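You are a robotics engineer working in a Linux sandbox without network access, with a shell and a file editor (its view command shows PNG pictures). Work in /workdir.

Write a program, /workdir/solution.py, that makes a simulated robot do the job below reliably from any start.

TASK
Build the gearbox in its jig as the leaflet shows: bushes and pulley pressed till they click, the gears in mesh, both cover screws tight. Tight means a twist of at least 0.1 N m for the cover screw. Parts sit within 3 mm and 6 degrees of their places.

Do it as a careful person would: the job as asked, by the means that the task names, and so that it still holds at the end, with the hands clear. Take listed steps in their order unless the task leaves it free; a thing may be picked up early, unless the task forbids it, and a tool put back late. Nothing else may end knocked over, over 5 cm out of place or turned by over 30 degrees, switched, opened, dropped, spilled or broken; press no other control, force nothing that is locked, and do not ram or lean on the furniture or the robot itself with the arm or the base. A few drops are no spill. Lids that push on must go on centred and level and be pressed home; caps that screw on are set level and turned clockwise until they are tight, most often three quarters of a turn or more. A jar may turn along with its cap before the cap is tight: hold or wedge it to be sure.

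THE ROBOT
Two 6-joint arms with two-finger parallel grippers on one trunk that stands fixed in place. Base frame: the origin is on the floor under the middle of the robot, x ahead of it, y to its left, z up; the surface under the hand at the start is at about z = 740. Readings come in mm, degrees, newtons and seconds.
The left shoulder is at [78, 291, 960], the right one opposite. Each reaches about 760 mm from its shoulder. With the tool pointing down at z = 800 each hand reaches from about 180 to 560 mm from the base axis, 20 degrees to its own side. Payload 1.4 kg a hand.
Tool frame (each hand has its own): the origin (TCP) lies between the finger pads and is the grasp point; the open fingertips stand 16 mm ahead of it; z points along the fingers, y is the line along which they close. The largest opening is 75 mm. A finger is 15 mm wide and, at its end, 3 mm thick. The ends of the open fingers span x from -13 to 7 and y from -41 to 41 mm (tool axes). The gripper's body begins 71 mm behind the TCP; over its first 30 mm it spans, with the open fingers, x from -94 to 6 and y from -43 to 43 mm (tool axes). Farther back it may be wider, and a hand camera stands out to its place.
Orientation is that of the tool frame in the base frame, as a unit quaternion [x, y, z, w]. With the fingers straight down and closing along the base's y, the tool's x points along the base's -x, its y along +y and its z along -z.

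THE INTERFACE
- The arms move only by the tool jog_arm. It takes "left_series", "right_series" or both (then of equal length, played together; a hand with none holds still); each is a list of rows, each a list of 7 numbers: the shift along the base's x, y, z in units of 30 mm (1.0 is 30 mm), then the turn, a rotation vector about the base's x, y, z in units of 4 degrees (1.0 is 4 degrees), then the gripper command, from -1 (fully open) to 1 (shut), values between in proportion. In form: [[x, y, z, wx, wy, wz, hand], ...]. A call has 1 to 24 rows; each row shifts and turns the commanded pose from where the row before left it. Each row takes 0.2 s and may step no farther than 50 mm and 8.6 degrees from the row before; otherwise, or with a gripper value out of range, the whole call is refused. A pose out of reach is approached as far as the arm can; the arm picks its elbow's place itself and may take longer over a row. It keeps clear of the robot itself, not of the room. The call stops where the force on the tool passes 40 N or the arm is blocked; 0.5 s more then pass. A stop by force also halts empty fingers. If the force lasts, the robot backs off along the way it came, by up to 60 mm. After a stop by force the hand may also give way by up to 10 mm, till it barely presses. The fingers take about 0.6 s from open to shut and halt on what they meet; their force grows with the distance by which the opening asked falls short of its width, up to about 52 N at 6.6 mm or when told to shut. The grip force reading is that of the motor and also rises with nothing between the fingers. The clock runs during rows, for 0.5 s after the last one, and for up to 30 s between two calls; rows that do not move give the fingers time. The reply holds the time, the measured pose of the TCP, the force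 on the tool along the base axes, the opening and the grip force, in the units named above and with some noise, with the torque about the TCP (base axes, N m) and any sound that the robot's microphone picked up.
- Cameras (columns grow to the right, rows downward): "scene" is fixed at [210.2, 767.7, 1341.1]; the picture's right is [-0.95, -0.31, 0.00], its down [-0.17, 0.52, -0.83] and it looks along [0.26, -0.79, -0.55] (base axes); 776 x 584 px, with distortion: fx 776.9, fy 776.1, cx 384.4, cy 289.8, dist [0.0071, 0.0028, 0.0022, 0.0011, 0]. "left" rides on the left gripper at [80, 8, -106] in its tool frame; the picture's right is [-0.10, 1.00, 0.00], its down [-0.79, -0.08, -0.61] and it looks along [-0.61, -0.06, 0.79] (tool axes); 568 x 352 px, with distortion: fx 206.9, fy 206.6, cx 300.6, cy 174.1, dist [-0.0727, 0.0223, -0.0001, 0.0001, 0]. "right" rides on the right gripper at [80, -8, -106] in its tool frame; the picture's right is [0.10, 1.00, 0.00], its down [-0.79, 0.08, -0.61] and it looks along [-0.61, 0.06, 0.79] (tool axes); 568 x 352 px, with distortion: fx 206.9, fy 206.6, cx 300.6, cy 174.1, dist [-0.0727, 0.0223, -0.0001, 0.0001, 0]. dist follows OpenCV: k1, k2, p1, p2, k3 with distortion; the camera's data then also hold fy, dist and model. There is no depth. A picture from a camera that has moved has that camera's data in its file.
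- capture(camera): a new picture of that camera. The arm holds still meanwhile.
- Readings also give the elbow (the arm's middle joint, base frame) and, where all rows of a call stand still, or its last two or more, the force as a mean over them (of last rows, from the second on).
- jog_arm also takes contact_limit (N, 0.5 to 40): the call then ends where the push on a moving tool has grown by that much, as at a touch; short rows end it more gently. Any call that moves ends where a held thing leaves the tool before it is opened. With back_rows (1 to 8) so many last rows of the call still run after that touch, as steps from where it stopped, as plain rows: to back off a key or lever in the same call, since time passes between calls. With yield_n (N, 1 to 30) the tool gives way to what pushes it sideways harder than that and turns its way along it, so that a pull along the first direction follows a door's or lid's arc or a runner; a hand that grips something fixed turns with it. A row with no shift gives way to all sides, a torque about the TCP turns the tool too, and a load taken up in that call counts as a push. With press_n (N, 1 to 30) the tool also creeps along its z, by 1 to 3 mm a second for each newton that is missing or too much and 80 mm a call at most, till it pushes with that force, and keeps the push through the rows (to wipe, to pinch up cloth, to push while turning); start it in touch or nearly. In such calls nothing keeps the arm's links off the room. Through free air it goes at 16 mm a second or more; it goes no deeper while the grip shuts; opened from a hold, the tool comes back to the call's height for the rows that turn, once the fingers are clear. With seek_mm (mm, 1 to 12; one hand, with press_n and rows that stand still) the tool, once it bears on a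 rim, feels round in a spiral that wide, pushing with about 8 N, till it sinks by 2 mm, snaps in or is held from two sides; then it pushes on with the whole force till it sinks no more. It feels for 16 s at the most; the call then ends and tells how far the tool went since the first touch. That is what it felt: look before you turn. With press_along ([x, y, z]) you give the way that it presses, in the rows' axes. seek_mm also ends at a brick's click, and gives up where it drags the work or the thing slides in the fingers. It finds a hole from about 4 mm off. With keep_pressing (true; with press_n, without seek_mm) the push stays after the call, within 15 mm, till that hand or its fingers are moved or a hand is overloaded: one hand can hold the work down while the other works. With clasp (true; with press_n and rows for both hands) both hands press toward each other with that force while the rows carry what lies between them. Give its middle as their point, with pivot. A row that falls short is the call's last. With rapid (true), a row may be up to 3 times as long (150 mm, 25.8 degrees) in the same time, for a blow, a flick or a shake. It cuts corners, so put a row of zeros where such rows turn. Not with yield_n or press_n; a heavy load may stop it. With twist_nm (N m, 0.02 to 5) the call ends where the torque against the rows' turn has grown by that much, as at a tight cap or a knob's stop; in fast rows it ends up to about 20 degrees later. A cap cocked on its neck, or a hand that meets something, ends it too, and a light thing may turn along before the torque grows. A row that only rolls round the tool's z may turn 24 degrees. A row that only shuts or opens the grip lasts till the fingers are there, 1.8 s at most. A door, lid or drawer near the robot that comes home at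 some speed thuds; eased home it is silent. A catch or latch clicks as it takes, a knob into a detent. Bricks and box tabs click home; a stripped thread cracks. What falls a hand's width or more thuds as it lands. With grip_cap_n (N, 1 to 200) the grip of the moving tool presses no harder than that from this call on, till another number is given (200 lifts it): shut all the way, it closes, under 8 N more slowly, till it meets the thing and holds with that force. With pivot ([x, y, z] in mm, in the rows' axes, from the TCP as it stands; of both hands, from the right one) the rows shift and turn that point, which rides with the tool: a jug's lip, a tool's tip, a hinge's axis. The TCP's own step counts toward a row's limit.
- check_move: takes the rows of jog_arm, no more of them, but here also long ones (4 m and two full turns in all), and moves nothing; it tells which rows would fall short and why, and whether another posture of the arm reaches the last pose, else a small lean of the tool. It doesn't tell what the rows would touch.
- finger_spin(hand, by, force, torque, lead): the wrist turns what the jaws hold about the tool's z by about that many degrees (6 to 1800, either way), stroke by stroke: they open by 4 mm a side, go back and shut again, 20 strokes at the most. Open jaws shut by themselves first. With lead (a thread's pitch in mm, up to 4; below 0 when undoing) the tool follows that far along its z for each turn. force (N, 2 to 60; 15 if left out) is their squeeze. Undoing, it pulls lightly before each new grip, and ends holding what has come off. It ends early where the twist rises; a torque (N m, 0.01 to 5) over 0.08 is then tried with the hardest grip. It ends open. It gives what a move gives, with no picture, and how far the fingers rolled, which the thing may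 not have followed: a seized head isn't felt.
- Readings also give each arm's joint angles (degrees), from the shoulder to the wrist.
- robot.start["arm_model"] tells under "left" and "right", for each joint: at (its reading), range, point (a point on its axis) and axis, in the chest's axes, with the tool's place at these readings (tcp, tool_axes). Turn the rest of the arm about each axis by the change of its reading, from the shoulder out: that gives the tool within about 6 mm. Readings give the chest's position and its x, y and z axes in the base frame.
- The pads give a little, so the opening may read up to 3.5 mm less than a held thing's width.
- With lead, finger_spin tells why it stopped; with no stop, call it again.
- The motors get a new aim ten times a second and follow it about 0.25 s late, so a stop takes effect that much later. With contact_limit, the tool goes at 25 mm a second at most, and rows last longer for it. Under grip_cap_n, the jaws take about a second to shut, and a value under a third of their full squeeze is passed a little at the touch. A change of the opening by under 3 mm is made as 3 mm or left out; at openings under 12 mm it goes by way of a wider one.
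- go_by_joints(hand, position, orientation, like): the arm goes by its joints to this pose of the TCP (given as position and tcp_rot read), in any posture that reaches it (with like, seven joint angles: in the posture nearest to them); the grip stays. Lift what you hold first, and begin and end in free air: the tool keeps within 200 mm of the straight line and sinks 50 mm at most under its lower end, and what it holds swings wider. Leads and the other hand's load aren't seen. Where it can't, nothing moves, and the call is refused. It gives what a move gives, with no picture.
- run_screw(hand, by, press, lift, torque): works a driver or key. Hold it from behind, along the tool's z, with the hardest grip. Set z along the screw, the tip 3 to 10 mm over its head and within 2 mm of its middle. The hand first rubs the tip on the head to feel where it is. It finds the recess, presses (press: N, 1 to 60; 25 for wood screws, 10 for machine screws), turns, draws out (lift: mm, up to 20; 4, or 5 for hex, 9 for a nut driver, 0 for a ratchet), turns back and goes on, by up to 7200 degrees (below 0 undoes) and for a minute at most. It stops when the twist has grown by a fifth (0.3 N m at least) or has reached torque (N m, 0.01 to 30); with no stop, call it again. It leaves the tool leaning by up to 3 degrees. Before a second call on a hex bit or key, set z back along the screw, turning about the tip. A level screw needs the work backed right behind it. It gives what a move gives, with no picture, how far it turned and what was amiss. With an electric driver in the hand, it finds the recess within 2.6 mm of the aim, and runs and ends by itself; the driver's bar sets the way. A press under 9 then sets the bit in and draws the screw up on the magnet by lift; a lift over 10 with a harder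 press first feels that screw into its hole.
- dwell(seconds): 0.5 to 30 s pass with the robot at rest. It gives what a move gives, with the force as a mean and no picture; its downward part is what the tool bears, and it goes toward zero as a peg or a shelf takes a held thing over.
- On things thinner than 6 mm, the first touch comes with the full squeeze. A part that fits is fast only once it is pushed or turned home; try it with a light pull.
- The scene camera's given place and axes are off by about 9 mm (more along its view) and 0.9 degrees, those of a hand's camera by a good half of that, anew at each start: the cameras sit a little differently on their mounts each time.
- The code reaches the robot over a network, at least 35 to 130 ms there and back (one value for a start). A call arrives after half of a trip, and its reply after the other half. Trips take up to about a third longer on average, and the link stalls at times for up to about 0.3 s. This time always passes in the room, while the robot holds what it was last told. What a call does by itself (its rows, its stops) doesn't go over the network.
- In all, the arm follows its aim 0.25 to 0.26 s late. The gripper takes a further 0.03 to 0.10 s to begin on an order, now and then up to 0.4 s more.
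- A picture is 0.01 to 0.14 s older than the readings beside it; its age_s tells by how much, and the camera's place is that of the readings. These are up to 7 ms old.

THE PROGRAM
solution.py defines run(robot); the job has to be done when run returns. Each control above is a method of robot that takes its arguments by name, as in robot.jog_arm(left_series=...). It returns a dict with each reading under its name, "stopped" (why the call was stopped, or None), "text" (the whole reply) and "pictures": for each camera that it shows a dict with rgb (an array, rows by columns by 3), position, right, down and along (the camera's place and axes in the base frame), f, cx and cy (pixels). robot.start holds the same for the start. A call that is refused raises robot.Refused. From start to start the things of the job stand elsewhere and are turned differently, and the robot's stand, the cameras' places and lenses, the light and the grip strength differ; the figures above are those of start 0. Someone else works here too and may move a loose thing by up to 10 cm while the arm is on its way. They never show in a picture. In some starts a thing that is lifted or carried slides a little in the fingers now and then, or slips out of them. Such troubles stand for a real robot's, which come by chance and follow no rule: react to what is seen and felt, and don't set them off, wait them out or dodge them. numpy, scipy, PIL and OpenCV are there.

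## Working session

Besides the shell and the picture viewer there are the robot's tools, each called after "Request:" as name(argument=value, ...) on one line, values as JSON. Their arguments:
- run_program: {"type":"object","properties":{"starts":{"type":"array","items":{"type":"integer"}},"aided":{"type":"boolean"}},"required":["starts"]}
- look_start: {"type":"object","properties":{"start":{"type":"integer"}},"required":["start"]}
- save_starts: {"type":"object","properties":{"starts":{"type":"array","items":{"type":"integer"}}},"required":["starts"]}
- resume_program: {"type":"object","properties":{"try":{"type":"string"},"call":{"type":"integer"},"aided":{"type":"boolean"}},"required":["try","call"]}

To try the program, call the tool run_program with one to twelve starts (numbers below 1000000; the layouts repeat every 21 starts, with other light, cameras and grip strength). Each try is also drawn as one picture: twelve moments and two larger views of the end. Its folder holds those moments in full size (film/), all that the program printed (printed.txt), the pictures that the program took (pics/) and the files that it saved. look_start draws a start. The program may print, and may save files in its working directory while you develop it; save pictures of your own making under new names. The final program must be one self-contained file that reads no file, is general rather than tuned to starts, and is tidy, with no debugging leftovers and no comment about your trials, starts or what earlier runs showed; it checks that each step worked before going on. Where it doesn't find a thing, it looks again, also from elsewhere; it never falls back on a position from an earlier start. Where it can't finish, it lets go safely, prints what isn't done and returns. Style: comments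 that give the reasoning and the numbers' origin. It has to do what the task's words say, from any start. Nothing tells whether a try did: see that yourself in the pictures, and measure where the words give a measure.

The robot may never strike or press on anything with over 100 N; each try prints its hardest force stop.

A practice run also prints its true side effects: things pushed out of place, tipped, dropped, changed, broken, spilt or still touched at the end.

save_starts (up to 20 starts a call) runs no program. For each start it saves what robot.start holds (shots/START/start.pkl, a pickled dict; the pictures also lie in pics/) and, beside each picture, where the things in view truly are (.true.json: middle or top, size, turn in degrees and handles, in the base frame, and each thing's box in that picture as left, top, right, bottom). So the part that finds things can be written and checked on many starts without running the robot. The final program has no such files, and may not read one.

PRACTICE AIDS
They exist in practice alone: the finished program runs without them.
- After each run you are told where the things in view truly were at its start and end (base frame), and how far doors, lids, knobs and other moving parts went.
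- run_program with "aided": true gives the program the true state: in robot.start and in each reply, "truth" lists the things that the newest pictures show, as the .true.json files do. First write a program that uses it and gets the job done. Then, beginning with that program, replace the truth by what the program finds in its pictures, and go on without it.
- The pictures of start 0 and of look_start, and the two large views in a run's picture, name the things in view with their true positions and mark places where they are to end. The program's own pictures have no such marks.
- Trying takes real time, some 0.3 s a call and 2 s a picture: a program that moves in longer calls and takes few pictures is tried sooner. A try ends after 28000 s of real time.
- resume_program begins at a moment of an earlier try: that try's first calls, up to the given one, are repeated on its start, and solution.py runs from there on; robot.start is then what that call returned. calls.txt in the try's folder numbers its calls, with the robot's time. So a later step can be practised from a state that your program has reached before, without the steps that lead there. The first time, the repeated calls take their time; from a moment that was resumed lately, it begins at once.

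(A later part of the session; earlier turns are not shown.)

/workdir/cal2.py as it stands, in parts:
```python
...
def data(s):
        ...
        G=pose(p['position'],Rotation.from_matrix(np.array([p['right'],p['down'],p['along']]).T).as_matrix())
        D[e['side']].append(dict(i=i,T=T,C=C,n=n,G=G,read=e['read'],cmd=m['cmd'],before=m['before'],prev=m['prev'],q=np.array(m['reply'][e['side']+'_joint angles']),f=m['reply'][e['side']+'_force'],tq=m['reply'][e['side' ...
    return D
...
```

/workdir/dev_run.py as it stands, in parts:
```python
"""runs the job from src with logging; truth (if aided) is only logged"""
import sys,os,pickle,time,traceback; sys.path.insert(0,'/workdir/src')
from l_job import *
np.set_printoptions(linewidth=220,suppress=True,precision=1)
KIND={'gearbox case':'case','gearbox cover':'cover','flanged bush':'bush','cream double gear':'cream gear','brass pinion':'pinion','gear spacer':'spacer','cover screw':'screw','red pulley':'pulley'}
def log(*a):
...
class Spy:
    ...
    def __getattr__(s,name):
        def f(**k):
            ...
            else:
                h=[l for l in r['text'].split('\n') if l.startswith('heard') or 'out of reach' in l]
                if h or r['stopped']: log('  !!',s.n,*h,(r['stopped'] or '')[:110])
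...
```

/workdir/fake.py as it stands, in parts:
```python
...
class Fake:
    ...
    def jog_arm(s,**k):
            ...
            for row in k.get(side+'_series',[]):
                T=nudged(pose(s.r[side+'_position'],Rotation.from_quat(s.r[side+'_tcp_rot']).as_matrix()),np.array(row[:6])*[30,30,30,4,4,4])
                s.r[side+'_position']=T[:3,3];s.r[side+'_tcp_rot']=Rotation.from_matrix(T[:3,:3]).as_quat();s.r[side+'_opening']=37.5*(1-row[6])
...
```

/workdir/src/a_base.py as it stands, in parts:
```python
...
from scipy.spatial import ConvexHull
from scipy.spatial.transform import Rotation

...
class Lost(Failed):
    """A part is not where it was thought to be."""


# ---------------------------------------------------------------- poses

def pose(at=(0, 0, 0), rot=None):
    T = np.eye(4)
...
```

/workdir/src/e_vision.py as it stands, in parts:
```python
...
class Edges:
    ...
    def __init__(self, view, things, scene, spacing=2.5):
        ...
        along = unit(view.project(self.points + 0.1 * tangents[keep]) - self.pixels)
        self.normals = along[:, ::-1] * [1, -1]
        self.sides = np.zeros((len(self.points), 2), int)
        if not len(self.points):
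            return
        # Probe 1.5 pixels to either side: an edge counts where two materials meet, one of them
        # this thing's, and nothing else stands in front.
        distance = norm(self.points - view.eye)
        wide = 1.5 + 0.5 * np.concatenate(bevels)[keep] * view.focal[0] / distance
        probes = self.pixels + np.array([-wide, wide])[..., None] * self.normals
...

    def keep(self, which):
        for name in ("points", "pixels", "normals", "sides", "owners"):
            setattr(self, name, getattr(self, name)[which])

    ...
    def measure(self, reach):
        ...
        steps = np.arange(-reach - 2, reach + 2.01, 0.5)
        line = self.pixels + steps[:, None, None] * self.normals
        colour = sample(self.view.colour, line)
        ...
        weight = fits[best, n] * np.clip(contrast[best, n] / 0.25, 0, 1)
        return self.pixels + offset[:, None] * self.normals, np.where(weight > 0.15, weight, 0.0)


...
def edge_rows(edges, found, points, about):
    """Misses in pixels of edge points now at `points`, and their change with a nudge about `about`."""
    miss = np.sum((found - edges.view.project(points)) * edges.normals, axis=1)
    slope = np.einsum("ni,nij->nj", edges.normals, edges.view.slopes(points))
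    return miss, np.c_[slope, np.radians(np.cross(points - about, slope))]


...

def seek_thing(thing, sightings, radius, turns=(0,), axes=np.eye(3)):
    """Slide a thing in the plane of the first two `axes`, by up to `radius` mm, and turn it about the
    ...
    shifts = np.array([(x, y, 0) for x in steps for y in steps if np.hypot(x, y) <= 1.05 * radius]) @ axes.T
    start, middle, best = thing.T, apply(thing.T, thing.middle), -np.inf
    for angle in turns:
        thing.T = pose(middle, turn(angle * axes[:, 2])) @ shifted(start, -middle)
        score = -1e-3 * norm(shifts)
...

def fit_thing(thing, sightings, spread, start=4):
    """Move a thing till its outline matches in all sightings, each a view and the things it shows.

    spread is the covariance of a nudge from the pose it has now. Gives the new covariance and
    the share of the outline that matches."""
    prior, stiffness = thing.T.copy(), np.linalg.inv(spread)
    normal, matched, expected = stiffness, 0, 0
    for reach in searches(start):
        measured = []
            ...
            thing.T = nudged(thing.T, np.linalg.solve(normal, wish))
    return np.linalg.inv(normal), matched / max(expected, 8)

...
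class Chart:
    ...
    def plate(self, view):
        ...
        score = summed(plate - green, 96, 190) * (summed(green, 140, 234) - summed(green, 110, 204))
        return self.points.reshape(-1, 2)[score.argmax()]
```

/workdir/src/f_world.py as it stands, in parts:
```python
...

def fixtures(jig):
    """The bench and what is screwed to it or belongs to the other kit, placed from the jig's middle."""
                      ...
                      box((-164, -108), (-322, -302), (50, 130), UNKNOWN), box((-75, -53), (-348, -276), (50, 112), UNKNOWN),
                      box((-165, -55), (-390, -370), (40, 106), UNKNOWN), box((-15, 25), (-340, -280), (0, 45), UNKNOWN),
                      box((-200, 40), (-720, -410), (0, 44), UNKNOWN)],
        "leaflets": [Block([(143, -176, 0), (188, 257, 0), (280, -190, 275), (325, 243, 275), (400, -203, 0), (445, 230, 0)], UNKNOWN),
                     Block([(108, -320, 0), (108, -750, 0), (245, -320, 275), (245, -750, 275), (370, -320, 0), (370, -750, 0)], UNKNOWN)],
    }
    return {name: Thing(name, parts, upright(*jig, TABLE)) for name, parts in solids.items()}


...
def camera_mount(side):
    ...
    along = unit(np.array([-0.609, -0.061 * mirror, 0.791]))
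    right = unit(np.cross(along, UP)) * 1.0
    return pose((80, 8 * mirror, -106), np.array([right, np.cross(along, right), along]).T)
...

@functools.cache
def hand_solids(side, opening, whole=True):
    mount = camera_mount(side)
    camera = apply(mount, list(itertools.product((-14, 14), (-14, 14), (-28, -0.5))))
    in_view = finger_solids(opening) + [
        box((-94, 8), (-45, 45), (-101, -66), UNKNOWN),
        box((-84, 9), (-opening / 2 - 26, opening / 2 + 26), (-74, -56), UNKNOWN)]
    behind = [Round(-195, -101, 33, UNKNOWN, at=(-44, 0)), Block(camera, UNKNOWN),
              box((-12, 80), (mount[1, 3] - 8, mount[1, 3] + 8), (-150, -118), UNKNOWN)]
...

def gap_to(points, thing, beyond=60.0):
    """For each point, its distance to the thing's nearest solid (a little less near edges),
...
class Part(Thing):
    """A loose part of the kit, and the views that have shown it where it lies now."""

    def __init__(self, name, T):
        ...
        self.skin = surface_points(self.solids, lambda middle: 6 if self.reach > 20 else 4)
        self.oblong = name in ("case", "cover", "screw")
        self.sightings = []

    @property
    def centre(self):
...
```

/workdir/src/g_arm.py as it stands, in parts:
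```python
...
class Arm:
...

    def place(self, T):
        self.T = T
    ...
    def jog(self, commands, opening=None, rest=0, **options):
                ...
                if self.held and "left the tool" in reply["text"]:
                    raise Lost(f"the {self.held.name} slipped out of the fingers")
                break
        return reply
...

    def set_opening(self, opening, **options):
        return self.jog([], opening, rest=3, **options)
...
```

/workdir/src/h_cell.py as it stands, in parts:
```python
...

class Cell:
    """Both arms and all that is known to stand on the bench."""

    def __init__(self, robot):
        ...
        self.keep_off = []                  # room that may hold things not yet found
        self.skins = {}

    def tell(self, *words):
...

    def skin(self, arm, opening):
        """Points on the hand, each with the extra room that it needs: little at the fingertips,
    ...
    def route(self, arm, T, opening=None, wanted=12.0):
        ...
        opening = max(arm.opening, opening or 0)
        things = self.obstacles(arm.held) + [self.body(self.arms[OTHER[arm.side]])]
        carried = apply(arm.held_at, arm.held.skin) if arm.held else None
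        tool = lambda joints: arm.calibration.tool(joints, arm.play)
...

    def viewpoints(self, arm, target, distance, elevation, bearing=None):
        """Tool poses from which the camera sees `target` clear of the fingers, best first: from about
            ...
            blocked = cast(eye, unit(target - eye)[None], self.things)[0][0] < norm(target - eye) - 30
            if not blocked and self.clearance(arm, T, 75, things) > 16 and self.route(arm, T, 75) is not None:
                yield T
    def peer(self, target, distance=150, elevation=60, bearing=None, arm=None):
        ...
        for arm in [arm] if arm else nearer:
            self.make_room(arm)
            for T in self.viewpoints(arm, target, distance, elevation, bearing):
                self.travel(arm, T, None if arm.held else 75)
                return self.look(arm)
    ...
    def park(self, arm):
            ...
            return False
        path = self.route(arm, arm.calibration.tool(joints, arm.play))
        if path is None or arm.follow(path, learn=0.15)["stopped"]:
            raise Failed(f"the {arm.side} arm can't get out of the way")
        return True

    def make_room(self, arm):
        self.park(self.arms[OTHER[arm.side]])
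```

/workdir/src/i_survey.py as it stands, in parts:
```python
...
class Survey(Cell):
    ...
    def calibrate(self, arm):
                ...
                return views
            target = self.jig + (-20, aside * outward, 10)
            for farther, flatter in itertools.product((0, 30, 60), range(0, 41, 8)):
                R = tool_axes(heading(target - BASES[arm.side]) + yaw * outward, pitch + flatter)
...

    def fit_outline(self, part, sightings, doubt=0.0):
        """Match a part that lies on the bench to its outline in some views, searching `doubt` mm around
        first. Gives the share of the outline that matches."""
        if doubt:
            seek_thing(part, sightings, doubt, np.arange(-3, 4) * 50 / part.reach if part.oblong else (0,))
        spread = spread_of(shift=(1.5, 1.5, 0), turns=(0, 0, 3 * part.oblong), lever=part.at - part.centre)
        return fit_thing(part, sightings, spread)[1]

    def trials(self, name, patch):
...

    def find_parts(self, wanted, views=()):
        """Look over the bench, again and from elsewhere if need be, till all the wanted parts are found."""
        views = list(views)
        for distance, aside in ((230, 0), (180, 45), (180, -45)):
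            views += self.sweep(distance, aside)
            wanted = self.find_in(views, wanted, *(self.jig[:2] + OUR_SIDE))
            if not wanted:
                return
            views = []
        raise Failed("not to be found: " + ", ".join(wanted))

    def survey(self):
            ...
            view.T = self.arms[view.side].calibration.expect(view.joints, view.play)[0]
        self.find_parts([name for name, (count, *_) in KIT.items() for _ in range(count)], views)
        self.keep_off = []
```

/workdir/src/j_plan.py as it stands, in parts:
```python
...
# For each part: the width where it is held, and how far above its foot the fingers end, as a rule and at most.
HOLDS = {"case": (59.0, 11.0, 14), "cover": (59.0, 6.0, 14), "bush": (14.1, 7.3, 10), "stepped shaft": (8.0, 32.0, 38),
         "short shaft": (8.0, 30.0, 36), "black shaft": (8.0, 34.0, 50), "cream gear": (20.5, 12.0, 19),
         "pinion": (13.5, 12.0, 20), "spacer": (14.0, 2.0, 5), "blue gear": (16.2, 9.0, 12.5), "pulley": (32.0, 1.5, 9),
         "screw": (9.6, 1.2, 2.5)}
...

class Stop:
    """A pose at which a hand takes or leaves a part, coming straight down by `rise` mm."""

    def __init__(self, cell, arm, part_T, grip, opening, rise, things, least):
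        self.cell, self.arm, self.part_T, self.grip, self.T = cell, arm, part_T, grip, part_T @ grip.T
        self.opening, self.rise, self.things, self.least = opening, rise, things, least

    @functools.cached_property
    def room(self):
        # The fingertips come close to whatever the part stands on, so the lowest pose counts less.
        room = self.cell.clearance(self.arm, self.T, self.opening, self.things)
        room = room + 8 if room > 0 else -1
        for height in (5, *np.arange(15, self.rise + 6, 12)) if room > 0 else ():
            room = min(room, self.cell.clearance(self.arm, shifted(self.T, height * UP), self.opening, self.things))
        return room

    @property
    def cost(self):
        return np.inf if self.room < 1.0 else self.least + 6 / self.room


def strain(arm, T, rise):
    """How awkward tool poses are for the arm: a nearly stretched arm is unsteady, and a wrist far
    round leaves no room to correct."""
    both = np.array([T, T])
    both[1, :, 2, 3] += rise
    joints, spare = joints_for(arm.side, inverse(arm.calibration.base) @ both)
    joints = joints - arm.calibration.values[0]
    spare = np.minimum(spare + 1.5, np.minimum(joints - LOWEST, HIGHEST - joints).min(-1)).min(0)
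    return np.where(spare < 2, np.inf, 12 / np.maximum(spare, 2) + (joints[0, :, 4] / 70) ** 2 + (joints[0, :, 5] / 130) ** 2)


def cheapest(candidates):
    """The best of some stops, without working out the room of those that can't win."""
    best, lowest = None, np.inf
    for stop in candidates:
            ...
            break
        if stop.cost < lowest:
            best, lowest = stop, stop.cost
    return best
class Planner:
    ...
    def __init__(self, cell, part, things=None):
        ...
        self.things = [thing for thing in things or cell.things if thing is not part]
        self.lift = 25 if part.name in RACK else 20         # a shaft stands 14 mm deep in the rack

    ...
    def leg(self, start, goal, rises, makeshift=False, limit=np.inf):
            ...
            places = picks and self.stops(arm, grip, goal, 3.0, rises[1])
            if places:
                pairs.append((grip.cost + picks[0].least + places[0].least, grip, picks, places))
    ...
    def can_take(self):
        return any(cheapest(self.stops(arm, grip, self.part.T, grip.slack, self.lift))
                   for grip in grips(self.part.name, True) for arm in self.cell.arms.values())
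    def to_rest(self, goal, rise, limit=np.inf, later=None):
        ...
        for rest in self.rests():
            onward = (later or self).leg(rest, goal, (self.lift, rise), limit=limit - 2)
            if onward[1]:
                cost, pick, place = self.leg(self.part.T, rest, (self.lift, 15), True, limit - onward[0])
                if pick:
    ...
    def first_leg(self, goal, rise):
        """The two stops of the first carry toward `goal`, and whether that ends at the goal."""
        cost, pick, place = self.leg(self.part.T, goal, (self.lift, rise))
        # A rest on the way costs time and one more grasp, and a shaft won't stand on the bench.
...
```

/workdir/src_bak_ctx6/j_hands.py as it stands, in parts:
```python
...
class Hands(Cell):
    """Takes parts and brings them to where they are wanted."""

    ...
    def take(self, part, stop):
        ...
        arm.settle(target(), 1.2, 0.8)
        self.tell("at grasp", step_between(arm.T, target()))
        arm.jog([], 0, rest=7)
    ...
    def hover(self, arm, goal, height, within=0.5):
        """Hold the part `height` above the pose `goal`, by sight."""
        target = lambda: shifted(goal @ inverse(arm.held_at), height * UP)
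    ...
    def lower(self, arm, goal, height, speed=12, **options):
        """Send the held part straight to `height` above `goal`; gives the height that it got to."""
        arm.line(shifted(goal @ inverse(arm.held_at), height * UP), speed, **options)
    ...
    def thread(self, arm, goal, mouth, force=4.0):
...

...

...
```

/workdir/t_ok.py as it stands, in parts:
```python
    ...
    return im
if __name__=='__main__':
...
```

```bash
cd /workdir; cat >> lay2.py <<'E'
print(np.unique(np.array(D['leaflet']),axis=0))
from sh import *
ims=[]
for r in ('028_start8','028_start14','028_start3','028_start1'):
    K=looks(r);k0=K[0];V=[mk(k) for k in K[:26]];jig=k0['jig']
    P=np.dstack(np.meshgrid(np.arange(-260,260.),np.arange(330,-480,-1.)))+jig[:2];P=np.c_[P.reshape(-1,2),np.full(P.size//2,741.)]
    tot=0;W=1e-9
    for v in V:
        px=v.project(P).reshape(810,520,2).astype(np.float32);m=cv2.remap(v.open_to(v.hands),px,None,0)
        w=((v.eye[2]-740)/norm(P-v.eye)**2).reshape(810,520)**5*1e12*m;tot=tot+w[...,None]*cv2.remap(v.rgb,px,None,1);W=W+w
    im=(255*((tot/W[...,None])/255)**.7).astype(np.uint8)
    for t in fixtures((0,0)).values():
        for s in t.solids:
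            if s.corners[:,2].min()<1: c=s.corners[s.corners[:,2]<1];cv2.polylines(im,[cv2.convexHull((c[:,:2]*[1,-1]+[260,330]).astype(np.int32))],True,(255,255,0))
    ims.append(im)
mont([cv2.resize(i,None,fx=.8,fy=.8,interpolation=cv2.INTER_AREA) for i in ims],4)
E
python3 lay2.py | tail -6
```

```text
leaflet                19 [224. -73. 133.] [258.  38. 133.] [420. 193. 265.] [-91. -89. -88.] 5
[[224. -28. 133. 420. 193. 265. -89.]
 [227. -73. 133. 420. 193. 265. -81.]
 [238.  30. 133. 420. 193. 265. -85.]
 [242.  38. 133. 420. 193. 265. -91.]
 [258.  26. 133. 420. 193. 265. -88.]]
```

View /workdir/v/a.png

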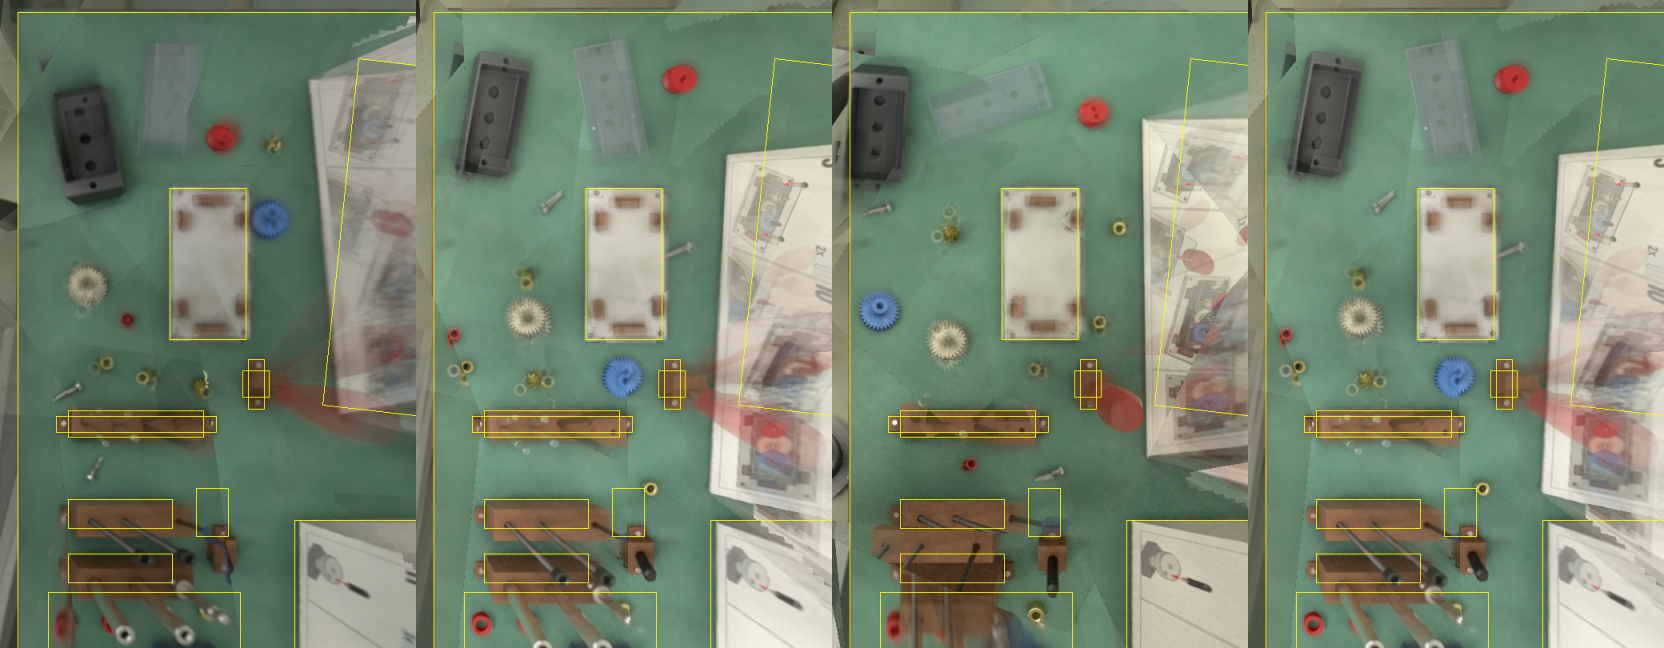

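```bash
cd /workdir; python3 - <<'E'
import re
def sub(f,a,b,n=1):
    s=open(f).read();assert s.count(a)>=1,(f,a);open(f,'w').write(s.replace(a,b) if n==0 else s.replace(a,b,n))
f='src/e_vision.py'
sub(f,"""        self.normals = along[:, ::-1] * [1, -1]
""","""        self.normals = along[:, ::-1] * [1, -1]
        # The models are good to half a millimetre, so close to the lens misses are counted in coarser pixels.
        distance = norm(self.points - view.eye)
        self.coarse = np.maximum(1, 0.53 * view.focal[0] / distance)
""")
sub(f,"""        distance = norm(self.points - view.eye)
        wide =""","""        wide =""")
sub(f,'("points", "pixels", "normals", "sides", "owners")','("points", "pixels", "normals", "coarse", "sides", "owners")')
sub(f,"line = self.pixels + steps[:, None, None] * self.normals","across = self.normals * self.coarse[:, None]\n        line = self.pixels + steps[:, None, None] * across")
sub(f,"return self.pixels + offset[:, None] * self.normals, np.where","return self.pixels + offset[:, None] * across, np.where")
sub(f,"""    miss = np.sum((found - edges.view.project(points)) * edges.normals, axis=1)
    slope = np.einsum("ni,nij->nj", edges.normals, edges.view.slopes(points))""","""    across = edges.normals / edges.coarse[:, None]
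    miss = np.sum((found - edges.view.project(points)) * across, axis=1)
    slope = np.einsum("ni,nij->nj", across, edges.view.slopes(points))""")
s=open(f).read();a=s.index('def seek_thing');b=s.index('    start, middle, best = thing.T')
s=s[:a]+'''def disc(radius):
    """Level shifts of up to `radius` mm, about a pixel apart."""
    steps = np.linspace(-radius, radius, 2 * int(np.ceil(radius / 0.8)) + 1)
    return np.array([(x, y, 0) for x in steps for y in steps if np.hypot(x, y) <= 1.05 * radius])


def seek_thing(thing, sightings, shifts, turns=(0,), axis=UP):
    """Move a thing by that of the shifts, and that of the turns about `axis`, at which its outline
    is best flanked by the right colours."""
'''+s[b:]
open(f,'w').write(s)
sub(f,"turn(angle * axes[:, 2])","turn(angle * axis)")
sub(f,'''def fit_thing(thing, sightings, spread, start=4):
    """Move a thing till its outline matches in all sightings, each a view and the things it shows.

    spread is the covariance of a nudge from the pose it has now. Gives the new covariance and
    the share of the outline that matches."""
    prior, stiffness = thing.T.copy(), np.linalg.inv(spread)
    normal, matched, expected = stiffness, 0, 0
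    for reach in searches(start):''','''def fit_thing(thing, sightings, spread, prior=None):
    """Move a thing till its outline matches in all sightings, each a view and the things it shows.

    It is expected at `prior`, or else where it is now, with the covariance `spread`. Gives the share
    of the outline that matches."""
    prior, stiffness = thing.T if prior is None else prior, np.linalg.inv(spread)
    for reach in searches(4):''')
sub(f,"return np.linalg.inv(normal), matched / max(expected, 8)","return matched / max(expected, 8)")
sub(f,'''        return self.points.reshape(-1, 2)[score.argmax()]
''','''        return self.points.reshape(-1, 2)[score.argmax()]

    def foot_of_sheet(self, masks, width):
        """The middle and the yaw of the line on which a white sheet of this width stands, facing the robot."""
        white = self.shares(masks, 0, [WHITE, CREAM, STEEL]) - self.shares(masks, 0, [GREEN])
        along, behind = np.meshgrid(np.arange(-width / 2, width / 2, self.STEP), np.arange(-9, 9.1, self.STEP))
        best = -np.inf,
        for yaw in np.arange(-15, 15.1):
            cells = np.rint(np.dstack([behind, along]) @ turn((0, 0, yaw))[:2, :2].T / self.STEP).astype(int)
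            half = np.abs(cells).max((0, 1))
            kernel = np.zeros(2 * half + 1)
            kernel[cells[..., 0] + half[0], cells[..., 1] + half[1]] = np.sign(behind)
            score = cv2.filter2D(white, -1, kernel, borderType=cv2.BORDER_CONSTANT)
            best = max(best, (score.max(), *self.points.reshape(-1, 2)[score.argmax()], yaw))
        return best[1:]
''')
f='src/f_world.py'
sub(f,"box((-165, -55), (-390, -370), (40, 106), UNKNOWN), box((-15, 25), (-340, -280), (0, 45), UNKNOWN),\n                      box((-200, 40), (-720, -410), (0, 44), UNKNOWN)],",
"box((-165, -55), (-390, -370), (40, 106), UNKNOWN), box((-2, 32), (-390, -327), (0, 11), UNKNOWN),\n                      box((5, 25), (-368, -348), (0, 85), UNKNOWN), box((-200, 40), (-720, -405), (0, 44), UNKNOWN),\n                      sheet(105, -750, -315)],")
s=open(f).read();a=s.index('        "leaflets": [');b=s.index('    }\n    return {name: Thing')
s=s[:a]+'        "leaflet": [sheet(95, -300, 270)],          # all the room that it may take, till it has been seen\n'+s[b:]
s=s.replace('def fixtures(jig):','''def sheet(x, y0, y1):
    """A leaflet on its stand, with its foot at x. It is 297 mm high and leans back by 27 degrees."""
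    return Block([(x + dx, y, z) for y in (y0, y1) for dx, z in ((0, 0), (135, 265), (193, 0))], UNKNOWN)


def fixtures(jig):''')
s=s.replace('''    """A loose part of the kit, and the views that have shown it where it lies now."""''','''    """A loose part of the kit."""''').replace("        self.sightings = []\n","")
s=s.replace('''def gap_to(points, thing, beyond=60.0):''','''@functools.cache
def hand_skin(side, opening):
    """Points on a hand, each with the extra room that it needs: none at the fingertips, whose place is known best."""
    points = surface_points(hand_solids(side, opening), lambda middle: 4 if middle[2] > -20 else 8 if middle[2] > -55 else 14)
    return points, np.interp(points[:, 2], (-70, -10), (5, 0))


def gap_to(points, thing, beyond=60.0):''')
s=s.replace("    right = unit(np.cross(along, UP)) * 1.0","    right = unit(np.cross(along, UP))")
open(f,'w').write(s)

f='src/h_cell.py';s=open(f).read()
s=s.replace('''class Cell:
    """Both arms''','''ROOMY = 12.0            # mm: at full speed the arm strays up to 8 mm from its way
TIGHT = 6.0             # mm: it comes to rest within 4 mm of its aim
# Straight ways out of a tight place: up, up aslant, and nearly level.
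ESCAPES = np.vstack([UP] + [unit(circle(np.radians(np.arange(0, 360, 30))) + rise * UP) for rise in (1, 0.2)])


class Space:
    """The room among some things for an arm whose hand has this opening and carries some points (in the tool frame)."""

    def __init__(self, arm, opening, things, carried=np.zeros((0, 3))):
        self.arm, self.things = arm, things
        points, extra = hand_skin(arm.side, round(opening))
        # The forearm counts as seven balls of 48 mm radius.
        self.points, self.extra = np.vstack([points, carried]), np.r_[extra, np.zeros(len(carried)), np.full(7, 48.0)]
        self.middles = np.array([apply(thing.T, thing.middle) for thing in things])

    def room(self, T):
        """The least distance to any of the things with the tool at T, counted up to 30 mm."""
        joints = forward(self.arm.side, joints_for(self.arm.side, T)[0])[1]
        points = np.vstack([apply(T, self.points), np.linspace(joints[2], joints[3], 6), joints[4:5]])
        least = 30.0
        for thing, apart in zip(self.things, cdist(self.middles, points) - self.extra):
            near = apart < thing.reach + least
            if near.any():
                least = min(least, (gap_to(points[near], thing, self.extra[near] + least) - self.extra[near]).min())
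        return least

    def way_out(self, T):
        """The nearest roomy pose that lies straight away from T past no tighter place, or None."""
        here, ways = self.room(T), list(ESCAPES)
        if here > ROOMY:
            return T
        for length in range(8, 150, 8):
            rooms = [self.room(end) if self.arm.calibration.joints_for(end)[1] > 1 else -np.inf
                     for end in (shifted(T, length * way) for way in ways)]
            if max(rooms, default=0) > ROOMY:
                return shifted(T, length * ways[np.argmax(rooms)])
            ways = [way for way, room in zip(ways, rooms) if room > min(here - 0.5, 4)]
        return None

    def route(self, T):
        """Joint angles along a clear way from where the arm is to T, or None. The joints move in step,
        and in the middle of the way the shoulder lifts and the elbow folds as far as is needed."""
        start, goal = self.arm.joints, self.arm.calibration.joints_for(T)[0]
        tool = lambda joints: self.arm.calibration.tool(joints, self.arm.play)
        ends = [max(self.room(tool(joints)), 3) - 1.5 for joints in (start, goal)]
        share = np.linspace(0, 1, 41)
        for lift, fold, steep in ((0, 0, 1), (4, 0, 2), (8, 2, 2), (14, 5, 2), (14, 5, 5), (22, 10, 3), (22, 10, 7),
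                                  (22, 30, 5), (32, 20, 4), (32, 20, 9), (32, 0, 9), (45, 40, 9)):
            arch = np.minimum(1, steep * np.sin(np.pi * share))[:, None] * [0, -lift, fold, 0, 0, 0]
            onward = np.clip(0.5 + (share - 0.5) * (1 + 0.05 * (steep - 1)), 0, 1)
            path = start + onward[:, None] * (goal - start) + arch
            poses = [tool(joints) for joints in path]
            steps = np.array([step_between(a, b) for a, b in zip(poses, poses[1:])])
            gone = np.r_[0, np.cumsum(np.maximum(norm(steps[:, :3]), 4.5 * norm(steps[:, 3:])) + 1e-6)]
            along = lambda mm: np.array([np.interp(mm, gone, column) for column in path.T]).T
            checks = np.arange(8, gone[-1], 12)
            # Near both ends the arm is slow and needs less room.
            needs = np.minimum(ROOMY, np.minimum(ends[0] + checks / 5, ends[1] + (gone[-1] - checks) / 5))
            if all(spare_at(joints) > 0 and self.room(tool(joints)) > need for joints, need in zip(along(checks), needs)):
                return along(eased(gone[-1] / 32) * gone[-1])
        return None


class Cell:
    """Both arms''')
s=s.replace("        self.skins = {}\n","")
a=s.index('    def skin(self');b=s.index('    def viewpoints')
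s=s[:a]+'''    def space(self, arm, opening=None):
        """The room for an arm as things stand, with what it holds."""
        things = self.obstacles(arm.held) + [self.body(self.arms[OTHER[arm.side]])]
        if arm.held:
            return Space(arm, arm.opening, things, apply(arm.held_at, arm.held.skin))
        return Space(arm, arm.opening if opening is None else opening, things)

    def back_out(self, arm, opening=None):
        """Go slowly and straight to where there is room, also for the hand with a new opening."""
        for space in (self.space(arm), self.space(arm, opening)):
            end = space.way_out(arm.T)
            if end is not None and end is not arm.T:
                self.tell("back out", step_between(arm.T, end))
                arm.line(end, 30, learn=0.3)

    def hurry(self, arm, path, opening=None):
        if path is None:
            raise Failed(f"there is no clear way for the {arm.side} arm")
        reply = arm.follow(path, learn=0.15, opening=opening)
        if reply["stopped"]:
            raise Failed(f"the {arm.side} arm was stopped on its way: {reply['stopped']}")

    def travel(self, arm, T, opening=None):
        """Go to T: fast where there is room, and slowly out of and into a tight place."""
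        space, entry = self.space(arm, opening), T
        roomy = min(self.space(arm).room(arm.T), space.room(arm.T), space.room(T)) > TIGHT
        path = space.route(T) if roomy else None
        if path is None:
            self.back_out(arm, opening)
            entry = space.way_out(T)
            if entry is not None:
                path = space.route(entry)
                if path is None and self.park(arm):
                    path = space.route(entry)
        self.hurry(arm, path, opening)
        if entry is not T:
            self.tell("entry", step_between(T, entry))
            self.look(arm)
            arm.settle(entry, 2, 2, 1)
            arm.line(T, 25, learn=0.3)

'''+s[b:]
s=s.replace('''        things = self.obstacles(arm.held)
        for number in np.argsort''','''        space = self.space(arm, 75)
        for number in np.argsort''')
s=s.replace("self.clearance(arm, T, 75, things) > 16 and self.route(arm, T, 75) is not None:","space.room(T) > 16 and space.route(T) is not None:")
s=s.replace('''            self.make_room(arm)
            for T in self.viewpoints''','''            self.make_room(arm)
            self.back_out(arm, 75)
            for T in self.viewpoints''')
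a=s.index('        path = self.route(arm, arm.calibration.tool(joints, arm.play))');b=s.index('        return True\n\n    def make_room')
s=s[:a]+'''        self.back_out(arm)
        self.hurry(arm, self.space(arm).route(arm.calibration.tool(joints, arm.play)))
'''+s[b:]
open(f,'w').write(s)
sub('src/a_base.py','from scipy.spatial.transform','from scipy.spatial.distance import cdist\nfrom scipy.spatial.transform')

f='src/i_survey.py'
sub(f,'''                if arm.calibration.joints_for(T)[1] > 3 and self.route(arm, T, 75) is not None \\
                        and self.clearance(arm, T, 75, self.obstacles()) > (25, 25, 18, 12)[min(len(views), 3)]:''','''                if arm.calibration.joints_for(T)[1] > 3 and space.room(T) > (25, 25, 18, 13)[min(len(views), 3)] \\
                        and space.route(T) is not None:''')
sub(f,"            target = self.jig + (-20, aside * outward, 10)\n","            target, space = self.jig + (-20, aside * outward, 10), self.space(arm, 75)\n")
sub(f,'''    def fit_outline(self, part, sightings, doubt=0.0):
        """Match a part that lies on the bench to its outline in some views, searching `doubt` mm around
        first. Gives the share of the outline that matches."""
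        if doubt:
            seek_thing(part, sightings, doubt, np.arange(-3, 4) * 50 / part.reach if part.oblong else (0,))
        spread = spread_of(shift=(1.5, 1.5, 0), turns=(0, 0, 3 * part.oblong), lever=part.at - part.centre)
        return fit_thing(part, sightings, spread)[1]
''','''    def fit_outline(self, part, sightings, doubt=0.0, known=None, sag=0.0):
        """Match a part on the bench to its outline in some views, searching `doubt` mm around first.
        It is expected at the pose `known`, and the cameras' height may be off by `sag` mm.
        Gives the share of the outline that matches."""
        if doubt:
            seek_thing(part, sightings, disc(doubt), np.arange(-3, 4) * 50 / part.reach if part.oblong else (0,))
        spread = spread_of(shift=(1.4, 1.4, sag), turns=(sag / 4, sag / 4, 3 * part.oblong), lever=part.at - part.centre)
        return fit_thing(part, sightings, spread, known)

    def find_leaflet(self, views):
        """The leaflet stands close behind the parts, so the hands have to know where."""
        standing = [self.fixtures[name] for name in ("jig", "holder", "driver")]
        chart = Chart(self.jig[:2] + (70, -310), self.jig[:2] + (230, 300))
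        x, y, yaw = chart.foot_of_sheet({view: view.open_to(standing + view.hands) for view in views}, 420)
        self.tell("leaflet", x - self.jig[0], y - self.jig[1], yaw)
        self.fixtures["leaflet"] = Thing("leaflet", [sheet(-1, -215, 215)], upright(x, y, TABLE, yaw))
''')
sub(f,'''    def find_parts(self, wanted, views=()):
        """Look over the bench, again and from elsewhere if need be, till all the wanted parts are found."""
        views = list(views)
        for distance, aside in ((230, 0), (180, 45), (180, -45)):
            views += self.sweep(distance, aside)
            wanted = self.find_in(views, wanted, *(self.jig[:2] + OUR_SIDE))
            if not wanted:
                return
            views = []
''','''    def find_parts(self, wanted, views=None):
        """Look over the bench, again and from elsewhere if need be, till all the wanted parts are found."""
        for distance, aside in ((230, 0), (180, 45), (180, -45), (160, 0)):
            wanted, views = self.find_in(views or self.sweep(distance, aside), wanted, *(self.jig[:2] + OUR_SIDE)), None
            if not wanted:
                return
''')
sub(f,"        self.find_parts([name for","        views += self.sweep(230, 0)\n        self.find_leaflet(views)\n        self.find_parts([name for")
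E
cat > t_leaf.py <<'E'
from sh import *
from dev_run import JIG
import os
for r in sorted(glob.glob('/workdir/runs/02[78]*')+glob.glob('/workdir/runs/030*')):
    if not os.path.exists(r+'/log.pkl'): continue
    K=looks(r);K=[k for k in K if len(k['parts'])<=3];jig=K[0]['jig'];fx=fixtures(jig[:2]);V=[mk(k) for k in K]
    ch=Chart(jig[:2]+(70,-310),jig[:2]+(230,300));t=__import__('time').time()
    x,y,yaw=ch.foot_of_sheet({v:v.open_to([fx[n] for n in('jig','holder','driver')]+v.hands) for v in V},420)
    n=int(r.split('start')[1]);tr=[t for k in K for t in k['truth'] or [] if t['name']=='leaflet']
    print(r[-11:],len(V),np.array([x,y]-jig[:2]).round(),yaw,(apply(upright(x,y,0,yaw),(96,0,0))[:2]-jig[:2]).round(),tr and (np.array(tr[0]['centre'][:2])-JIG[n],tr[0]['yaw']))
E
python3 t_leaf.py
```

```text
/027_start0 23 [158.  36.] -5.0 [254.  28.] []
/028_start1 23 [138. -14.] 2.0 [233. -11.] []
028_start10 23 [136. -43.] -3.0 [232. -48.] []
028_start14 23 [115. -78.] -3.0 [211. -83.] []
/028_start3 23 [128. -30.] 1.0 [224. -28.] []
/028_start5 24 [146.  42.] -1.0 [242.  41.] (array([242.,  38.]), -91.0)
/028_start7 22 [168. -28.] -4.0 [263. -35.] []
/028_start8 23 [142.  23.] 5.0 [238.  31.] (array([238.,  30.]), -85.0)
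/030_start4 23 [133. -91.] 9.0 [228. -76.] (array([227., -73.]), -81.0)
/030_start5 24 [146.  41.] -1.0 [242.  39.] (array([242.,  38.]), -91.0)
/030_start6 23 [162.  24.] 2.0 [257.  28.] (array([258.,  26.]), -88.0)
/030_start8 23 [142.  23.] 5.0 [238.  31.] (array([238.,  30.]), -85.0)
```

```bash
cd /workdir; python3 - <<'E'
def sub(f,a,b):
    s=open(f).read();assert s.count(a)>=1,(f,a);open(f,'w').write(s.replace(a,b,1))
sub('src/a_base.py','''    """A part is not where it was thought to be."""
''','''    """A part is not where it was thought to be."""

    def __init__(self, part, how):
        super().__init__(f"the {part.name} {how}")
        self.part = part
''')
sub('src/g_arm.py','''                    raise Lost(f"the {self.held.name} slipped out of the fingers")
''','''                    raise self.loss()
''')
sub('src/g_arm.py','''    def place(self, T):''','''    def loss(self):
        part = self.held
        self.carry(None)
        return Lost(part, "slipped out of the fingers")

    def place(self, T):''')
sub('src/f_world.py','''        self.oblong = name in ("case", "cover", "screw")
''','''        self.oblong = name in ("case", "cover", "screw")
        self.lift = 25 if "shaft" in name else 20           # how far it must rise to be free; the rack is 14 mm deep
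        self.attempts = []                                  # the arm and the tool's pose of each grasp that led nowhere
''')
f='src/j_plan.py';s=open(f).read()
a=s.index('class Stop:');b=s.index('def strain')
s=s[:a]+'''class Stop:
    """A pose at which a hand takes or leaves a part, coming straight down by `rise` mm."""

    def __init__(self, planner, arm, part_T, grip, taking, rise, least):
        self.part, self.things, self.arm, self.part_T, self.grip = planner.part, planner.things, arm, part_T, grip
        self.T, self.taking, self.rise, self.least = part_T @ grip.T, taking, rise, least
        self.opening = min(75, grip.width + 2 * (grip.slack if taking else 3))

    @functools.cached_property
    def room(self):
        space = Space(self.arm, self.opening, self.things)
        # The fingertips come close to whatever the part stands on, so the lowest pose counts less.
        room = space.room(self.T)
        room = room + 8 if room > 0 else -1
        for height in (5, *np.arange(15, self.rise + 6, 12)) if room > 0 else ():
            room = min(room, space.room(shifted(self.T, height * UP)))
        return room

    @functools.cached_property
    def hidden(self):
        """Whether something stands between the hand's camera and the part."""
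        eye, middle = apply(self.T, self.arm.calibration.mount[:3, 3]) + 7 * UP, apply(self.part_T, self.part.middle)
        return cast(eye, unit(middle - eye)[None], self.things)[0][0] < norm(middle - eye)

    @functools.cached_property
    def has_way_out(self):
        space = Space(self.arm, self.opening, self.things, apply(inverse(self.grip.T), self.part.skin))
        return space.way_out(shifted(self.T, self.rise * UP)) is not None

    @property
    def cost(self):
        return np.inf if self.room < 1.0 else self.least + 6 / self.room + 1.5 * (self.taking and self.hidden)


'''+s[b:]
s=s.replace("        if stop.cost < lowest:\n","        if stop.cost < lowest and stop.has_way_out:\n")
a=s.index('        self.lift = 25 if part.name in RACK');b=s.index('            if places:')
s=s[:a]+'''
    def stops(self, arm, grip, T, rise=None):
        """The reachable stops, the least awkward first, for leaving the part at T from `rise` mm above,
        or else for taking it there."""
        key = arm.side, id(grip), T.tobytes(), rise
        if key not in self.known:
            poses, taking = likenesses(self.part.name, T), rise is None
            rise = self.part.lift if taking else rise
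            least = strain(arm, poses @ grip.T, rise)
            for other, tried in self.part.attempts if taking else ():
                least += 3 * (other is arm) * (np.abs(poses @ grip.T - tried)[:, :3, :3].max((1, 2)) < 0.25)
            self.known[key] = [Stop(self, arm, poses[n], grip, taking, rise, least[n]) for n in np.argsort(least) if least[n] < np.inf]
        return self.known[key]

    def leg(self, start, goal, rise, makeshift=False, limit=np.inf):
        """The best way to take the part at `start` and leave it at `goal`: its cost and the two stops."""
        pairs = []
        for arm, grip in itertools.product(self.cell.arms.values(), grips(self.part.name, makeshift)):
            picks = self.stops(arm, grip, start)
            places = picks and self.stops(arm, grip, goal, rise)
'''+s[b:]
s=s.replace("self.stops(arm, grip, self.part.T, grip.slack, self.lift))","self.stops(arm, grip, self.part.T))")
s=s.replace("(later or self).leg(rest, goal, (self.lift, rise), limit","(later or self).leg(rest, goal, rise, limit")
s=s.replace("self.leg(self.part.T, rest, (self.lift, 15), True","self.leg(self.part.T, rest, 15, True")
s=s.replace("self.leg(self.part.T, goal, (self.lift, rise))","self.leg(self.part.T, goal, rise)")
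open(f,'w').write(s)
E
cat > src/k_hands.py <<'E'
from j_plan import *
# ---------------------------------------------------------------- taking, holding and putting down

# Where to try a part that misses its hole, in mm outward along the camera's view and across it. The chamfers
# catch it from a millimetre off. The camera judges distance worst, and a part that bears down slides outward.
SEARCH = np.array([(-0.4, 0), (-1.6, 0), (0.8, 0), (-2.8, 0), (-0.6, 1.2), (-0.6, -1.2), (2.1, 0), (-4, 0), (-2.2, 1.2),
                   (-2.2, -1.2), (1, 1.3), (1, -1.3), (3.5, 0), (-5.3, 0), (-0.6, 2.4), (-0.6, -2.4)])


class Hands(Survey):
    """Takes parts and brings them to where they are wanted."""

    def locate(self, part, view, known, doubt=0.0):
        """Refine where a part lies, from a new view; with a `doubt` in mm, search that far first. A view at
        a flat angle says little about the distance, which then stays near that of the pose `known`."""
        sighting, before = [(view, self.scene(view))], part.T
        if len(Edges(view, [part], sighting[0][1], 1.5)) < 0.35 * len(Edges(view, [part], [self.fixtures["bench"], part], 1.5)):
            self.tell("hidden", part.name)
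            return
        share, seen = self.fit_outline(part, sighting, doubt, known, 0.5 if view.matched else 0.9), part.T
        self.tell("locate", part.name, round(share, 2), step_between(before, part.T), view.matched)
        if part.name == "screw" and doubt and lean(seen) > 45:
            # From afar its head is easily taken for its tip.
            part.T = lying(*apply(seen, (0, 0, 33.3))[:2], heading(seen[:, 2]) + 180)
            if self.fit_outline(part, sighting, doubt) > max(share + 0.05, MATCH):
                raise Failed("the screw lies the other way round")
        part.T = seen if share > MATCH else before
        if share <= MATCH:
            raise Lost(part, "is no longer where it was")

    def take(self, part, stop):
        arm = stop.arm
        self.make_room(arm)
        part.T = stop.part_T
        target = lambda height=0.0: shifted(part.T @ stop.grip.T, height * UP)
        # The camera looks 34 degrees flatter than the fingers point: under 20 degrees, a look from above comes first.
        sight = unit(stop.T[:3, :3] @ ((0, 0, 12) - arm.calibration.mount[:3, 3]))
        if part.name not in RACK and (stop.hidden or sight[2] > -0.33):
            view = self.peer(part.centre, 150, 70, arm=arm)
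            if view:
                self.locate(part, view, part.T, 6)
        known = part.T
        self.travel(arm, target(stop.rise), stop.opening)
        for height in (7, 0):
            view = self.look(arm)
            if part.name not in RACK:
                self.locate(part, view, known, 6 if height else 0)
            arm.line(target(height), 40 if height else 12, learn=0.5)
        arm.settle(target(), 1.2, 0.8)
        self.tell("at grasp", step_between(arm.T, target()))
        arm.jog([], 0, rest=7)
        self.tell("opening", arm.opening, stop.grip.width)
        if not -3.5 < arm.opening - stop.grip.width < 1.5:
            raise Lost(part, "is not between the fingers")
        stood, nominal = part.T, inverse(stop.grip.T)
        arm.held, arm.held_at = part, nominal
        self.look(arm)
        # The pads centre the part and square it to them; in their plane it stays as it stood.
        arm.carry(part, nudged(nominal, step_between(nominal, inverse(arm.T) @ stood) * [1, 0, 1, 0, 1, 0]))
        arm.line(shifted(arm.T, stop.rise * UP), 30, learn=0.5)
        self.check_hold(arm)

    def check_hold(self, arm):
        """See how the held part sits in the fingers; it may have slid down between the pads."""
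        part, arm.held_at = arm.held, arm.taken_at
        if arm.opening < 4:
            raise arm.loss()
        view = self.look(arm)
        sighting = [(view, self.scene(view))]
        fit = lambda: fit_thing(part, sighting, spread_of(arm.T, (0.6, 0.3, 0.6), (0.3, 0.7, 0.3), part.at - apply(arm.T, (0, 0, 10))))
        share = fit()
        arm.held_at = inverse(arm.T) @ part.T
        self.tell("in hand", part.name, round(share, 2), step_between(arm.taken_at, arm.held_at), arm.opening, self.truth(part))
        if share < 0.5:
            part.T = arm.T @ arm.taken_at
            seek_thing(part, sighting, np.outer(np.arange(0, 9, 0.6), -UP), range(-16, 17, 2), arm.T[:3, 1])
            other = fit()
            self.tell("slid?", round(other, 2), step_between(arm.taken_at, inverse(arm.T) @ part.T))
            if other > max(0.6, share + 0.25):
                arm.carry(part, inverse(arm.T) @ part.T)
        arm.place(arm.T)

    def hold_over(self, place):
        self.travel(place.arm, shifted(place.part_T @ inverse(place.arm.held_at), place.rise * UP))
        self.check_hold(place.arm)

    def carry(self, part, pick, place):
        """Take a part at one stop and hold it above the other."""
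        self.tell("=====", part.name, self.describe(pick), "->", self.describe(place))
        part.attempts.append((pick.arm, pick.T))
        self.take(part, pick)
        self.hold_over(place)

    def hover(self, arm, goal, height, within=0.5):
        """Hold the part `height` above the pose `goal`, by sight."""
        self.lower(arm, goal, height, 30, learn=0.5)
        self.check_hold(arm)
        arm.settle(shifted(goal @ inverse(arm.held_at), height * UP), within)
        self.tell("hover", step_between(arm.held.T, shifted(goal, height * UP)))

    def lower(self, arm, goal, height, speed=12, **options):
        """Send the held part straight to `height` above `goal`; gives the height that it got to."""
        arm.line(shifted(goal @ inverse(arm.held_at), height * UP), speed, **options)
        return arm.held.at[2] - goal[2, 3]

    def thread(self, arm, goal, mouth, force):
        """Start the held part into its hole, or onto its shaft, which it meets `mouth` mm above `goal`.

        The arm is too soft to slide a part about, so it sets it down, bears on it to let the chamfers
        guide it, and lifts it to try again a little aside. Gives the goal as it was found."""
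        across = unit(arm.T[:3, 1] * (1, 1, 0))
        outward = np.cross(across, UP)
        outward *= np.sign(outward @ (arm.at - BASES[arm.side]))
        for number, aside in enumerate(SEARCH @ [outward, across]):
            aim = shifted(goal, aside)
            if number % 4 == 0:
                self.hover(arm, aim, mouth + 3)
            else:
                self.lower(arm, aim, mouth + 3, learn=0.2)
                arm.settle(shifted(aim @ inverse(arm.held_at), (mouth + 2.5) * UP), 0.6, 1.2, 2)
            height = self.lower(arm, aim, mouth - 4.5, 10)
            self.tell("try", number, aside[:2], arm.held.at - goal[:3, 3])
            for _ in range(2):
                if height > mouth - 3.2:
                    arm.push(-force / 2 * UP, arm.held_at[:3, 3], 2)
                    height = arm.held.at[2] - goal[2, 3]
                    self.tell("  pushed", arm.held.at - goal[:3, 3], arm.force)
            if height < mouth - 3.2:
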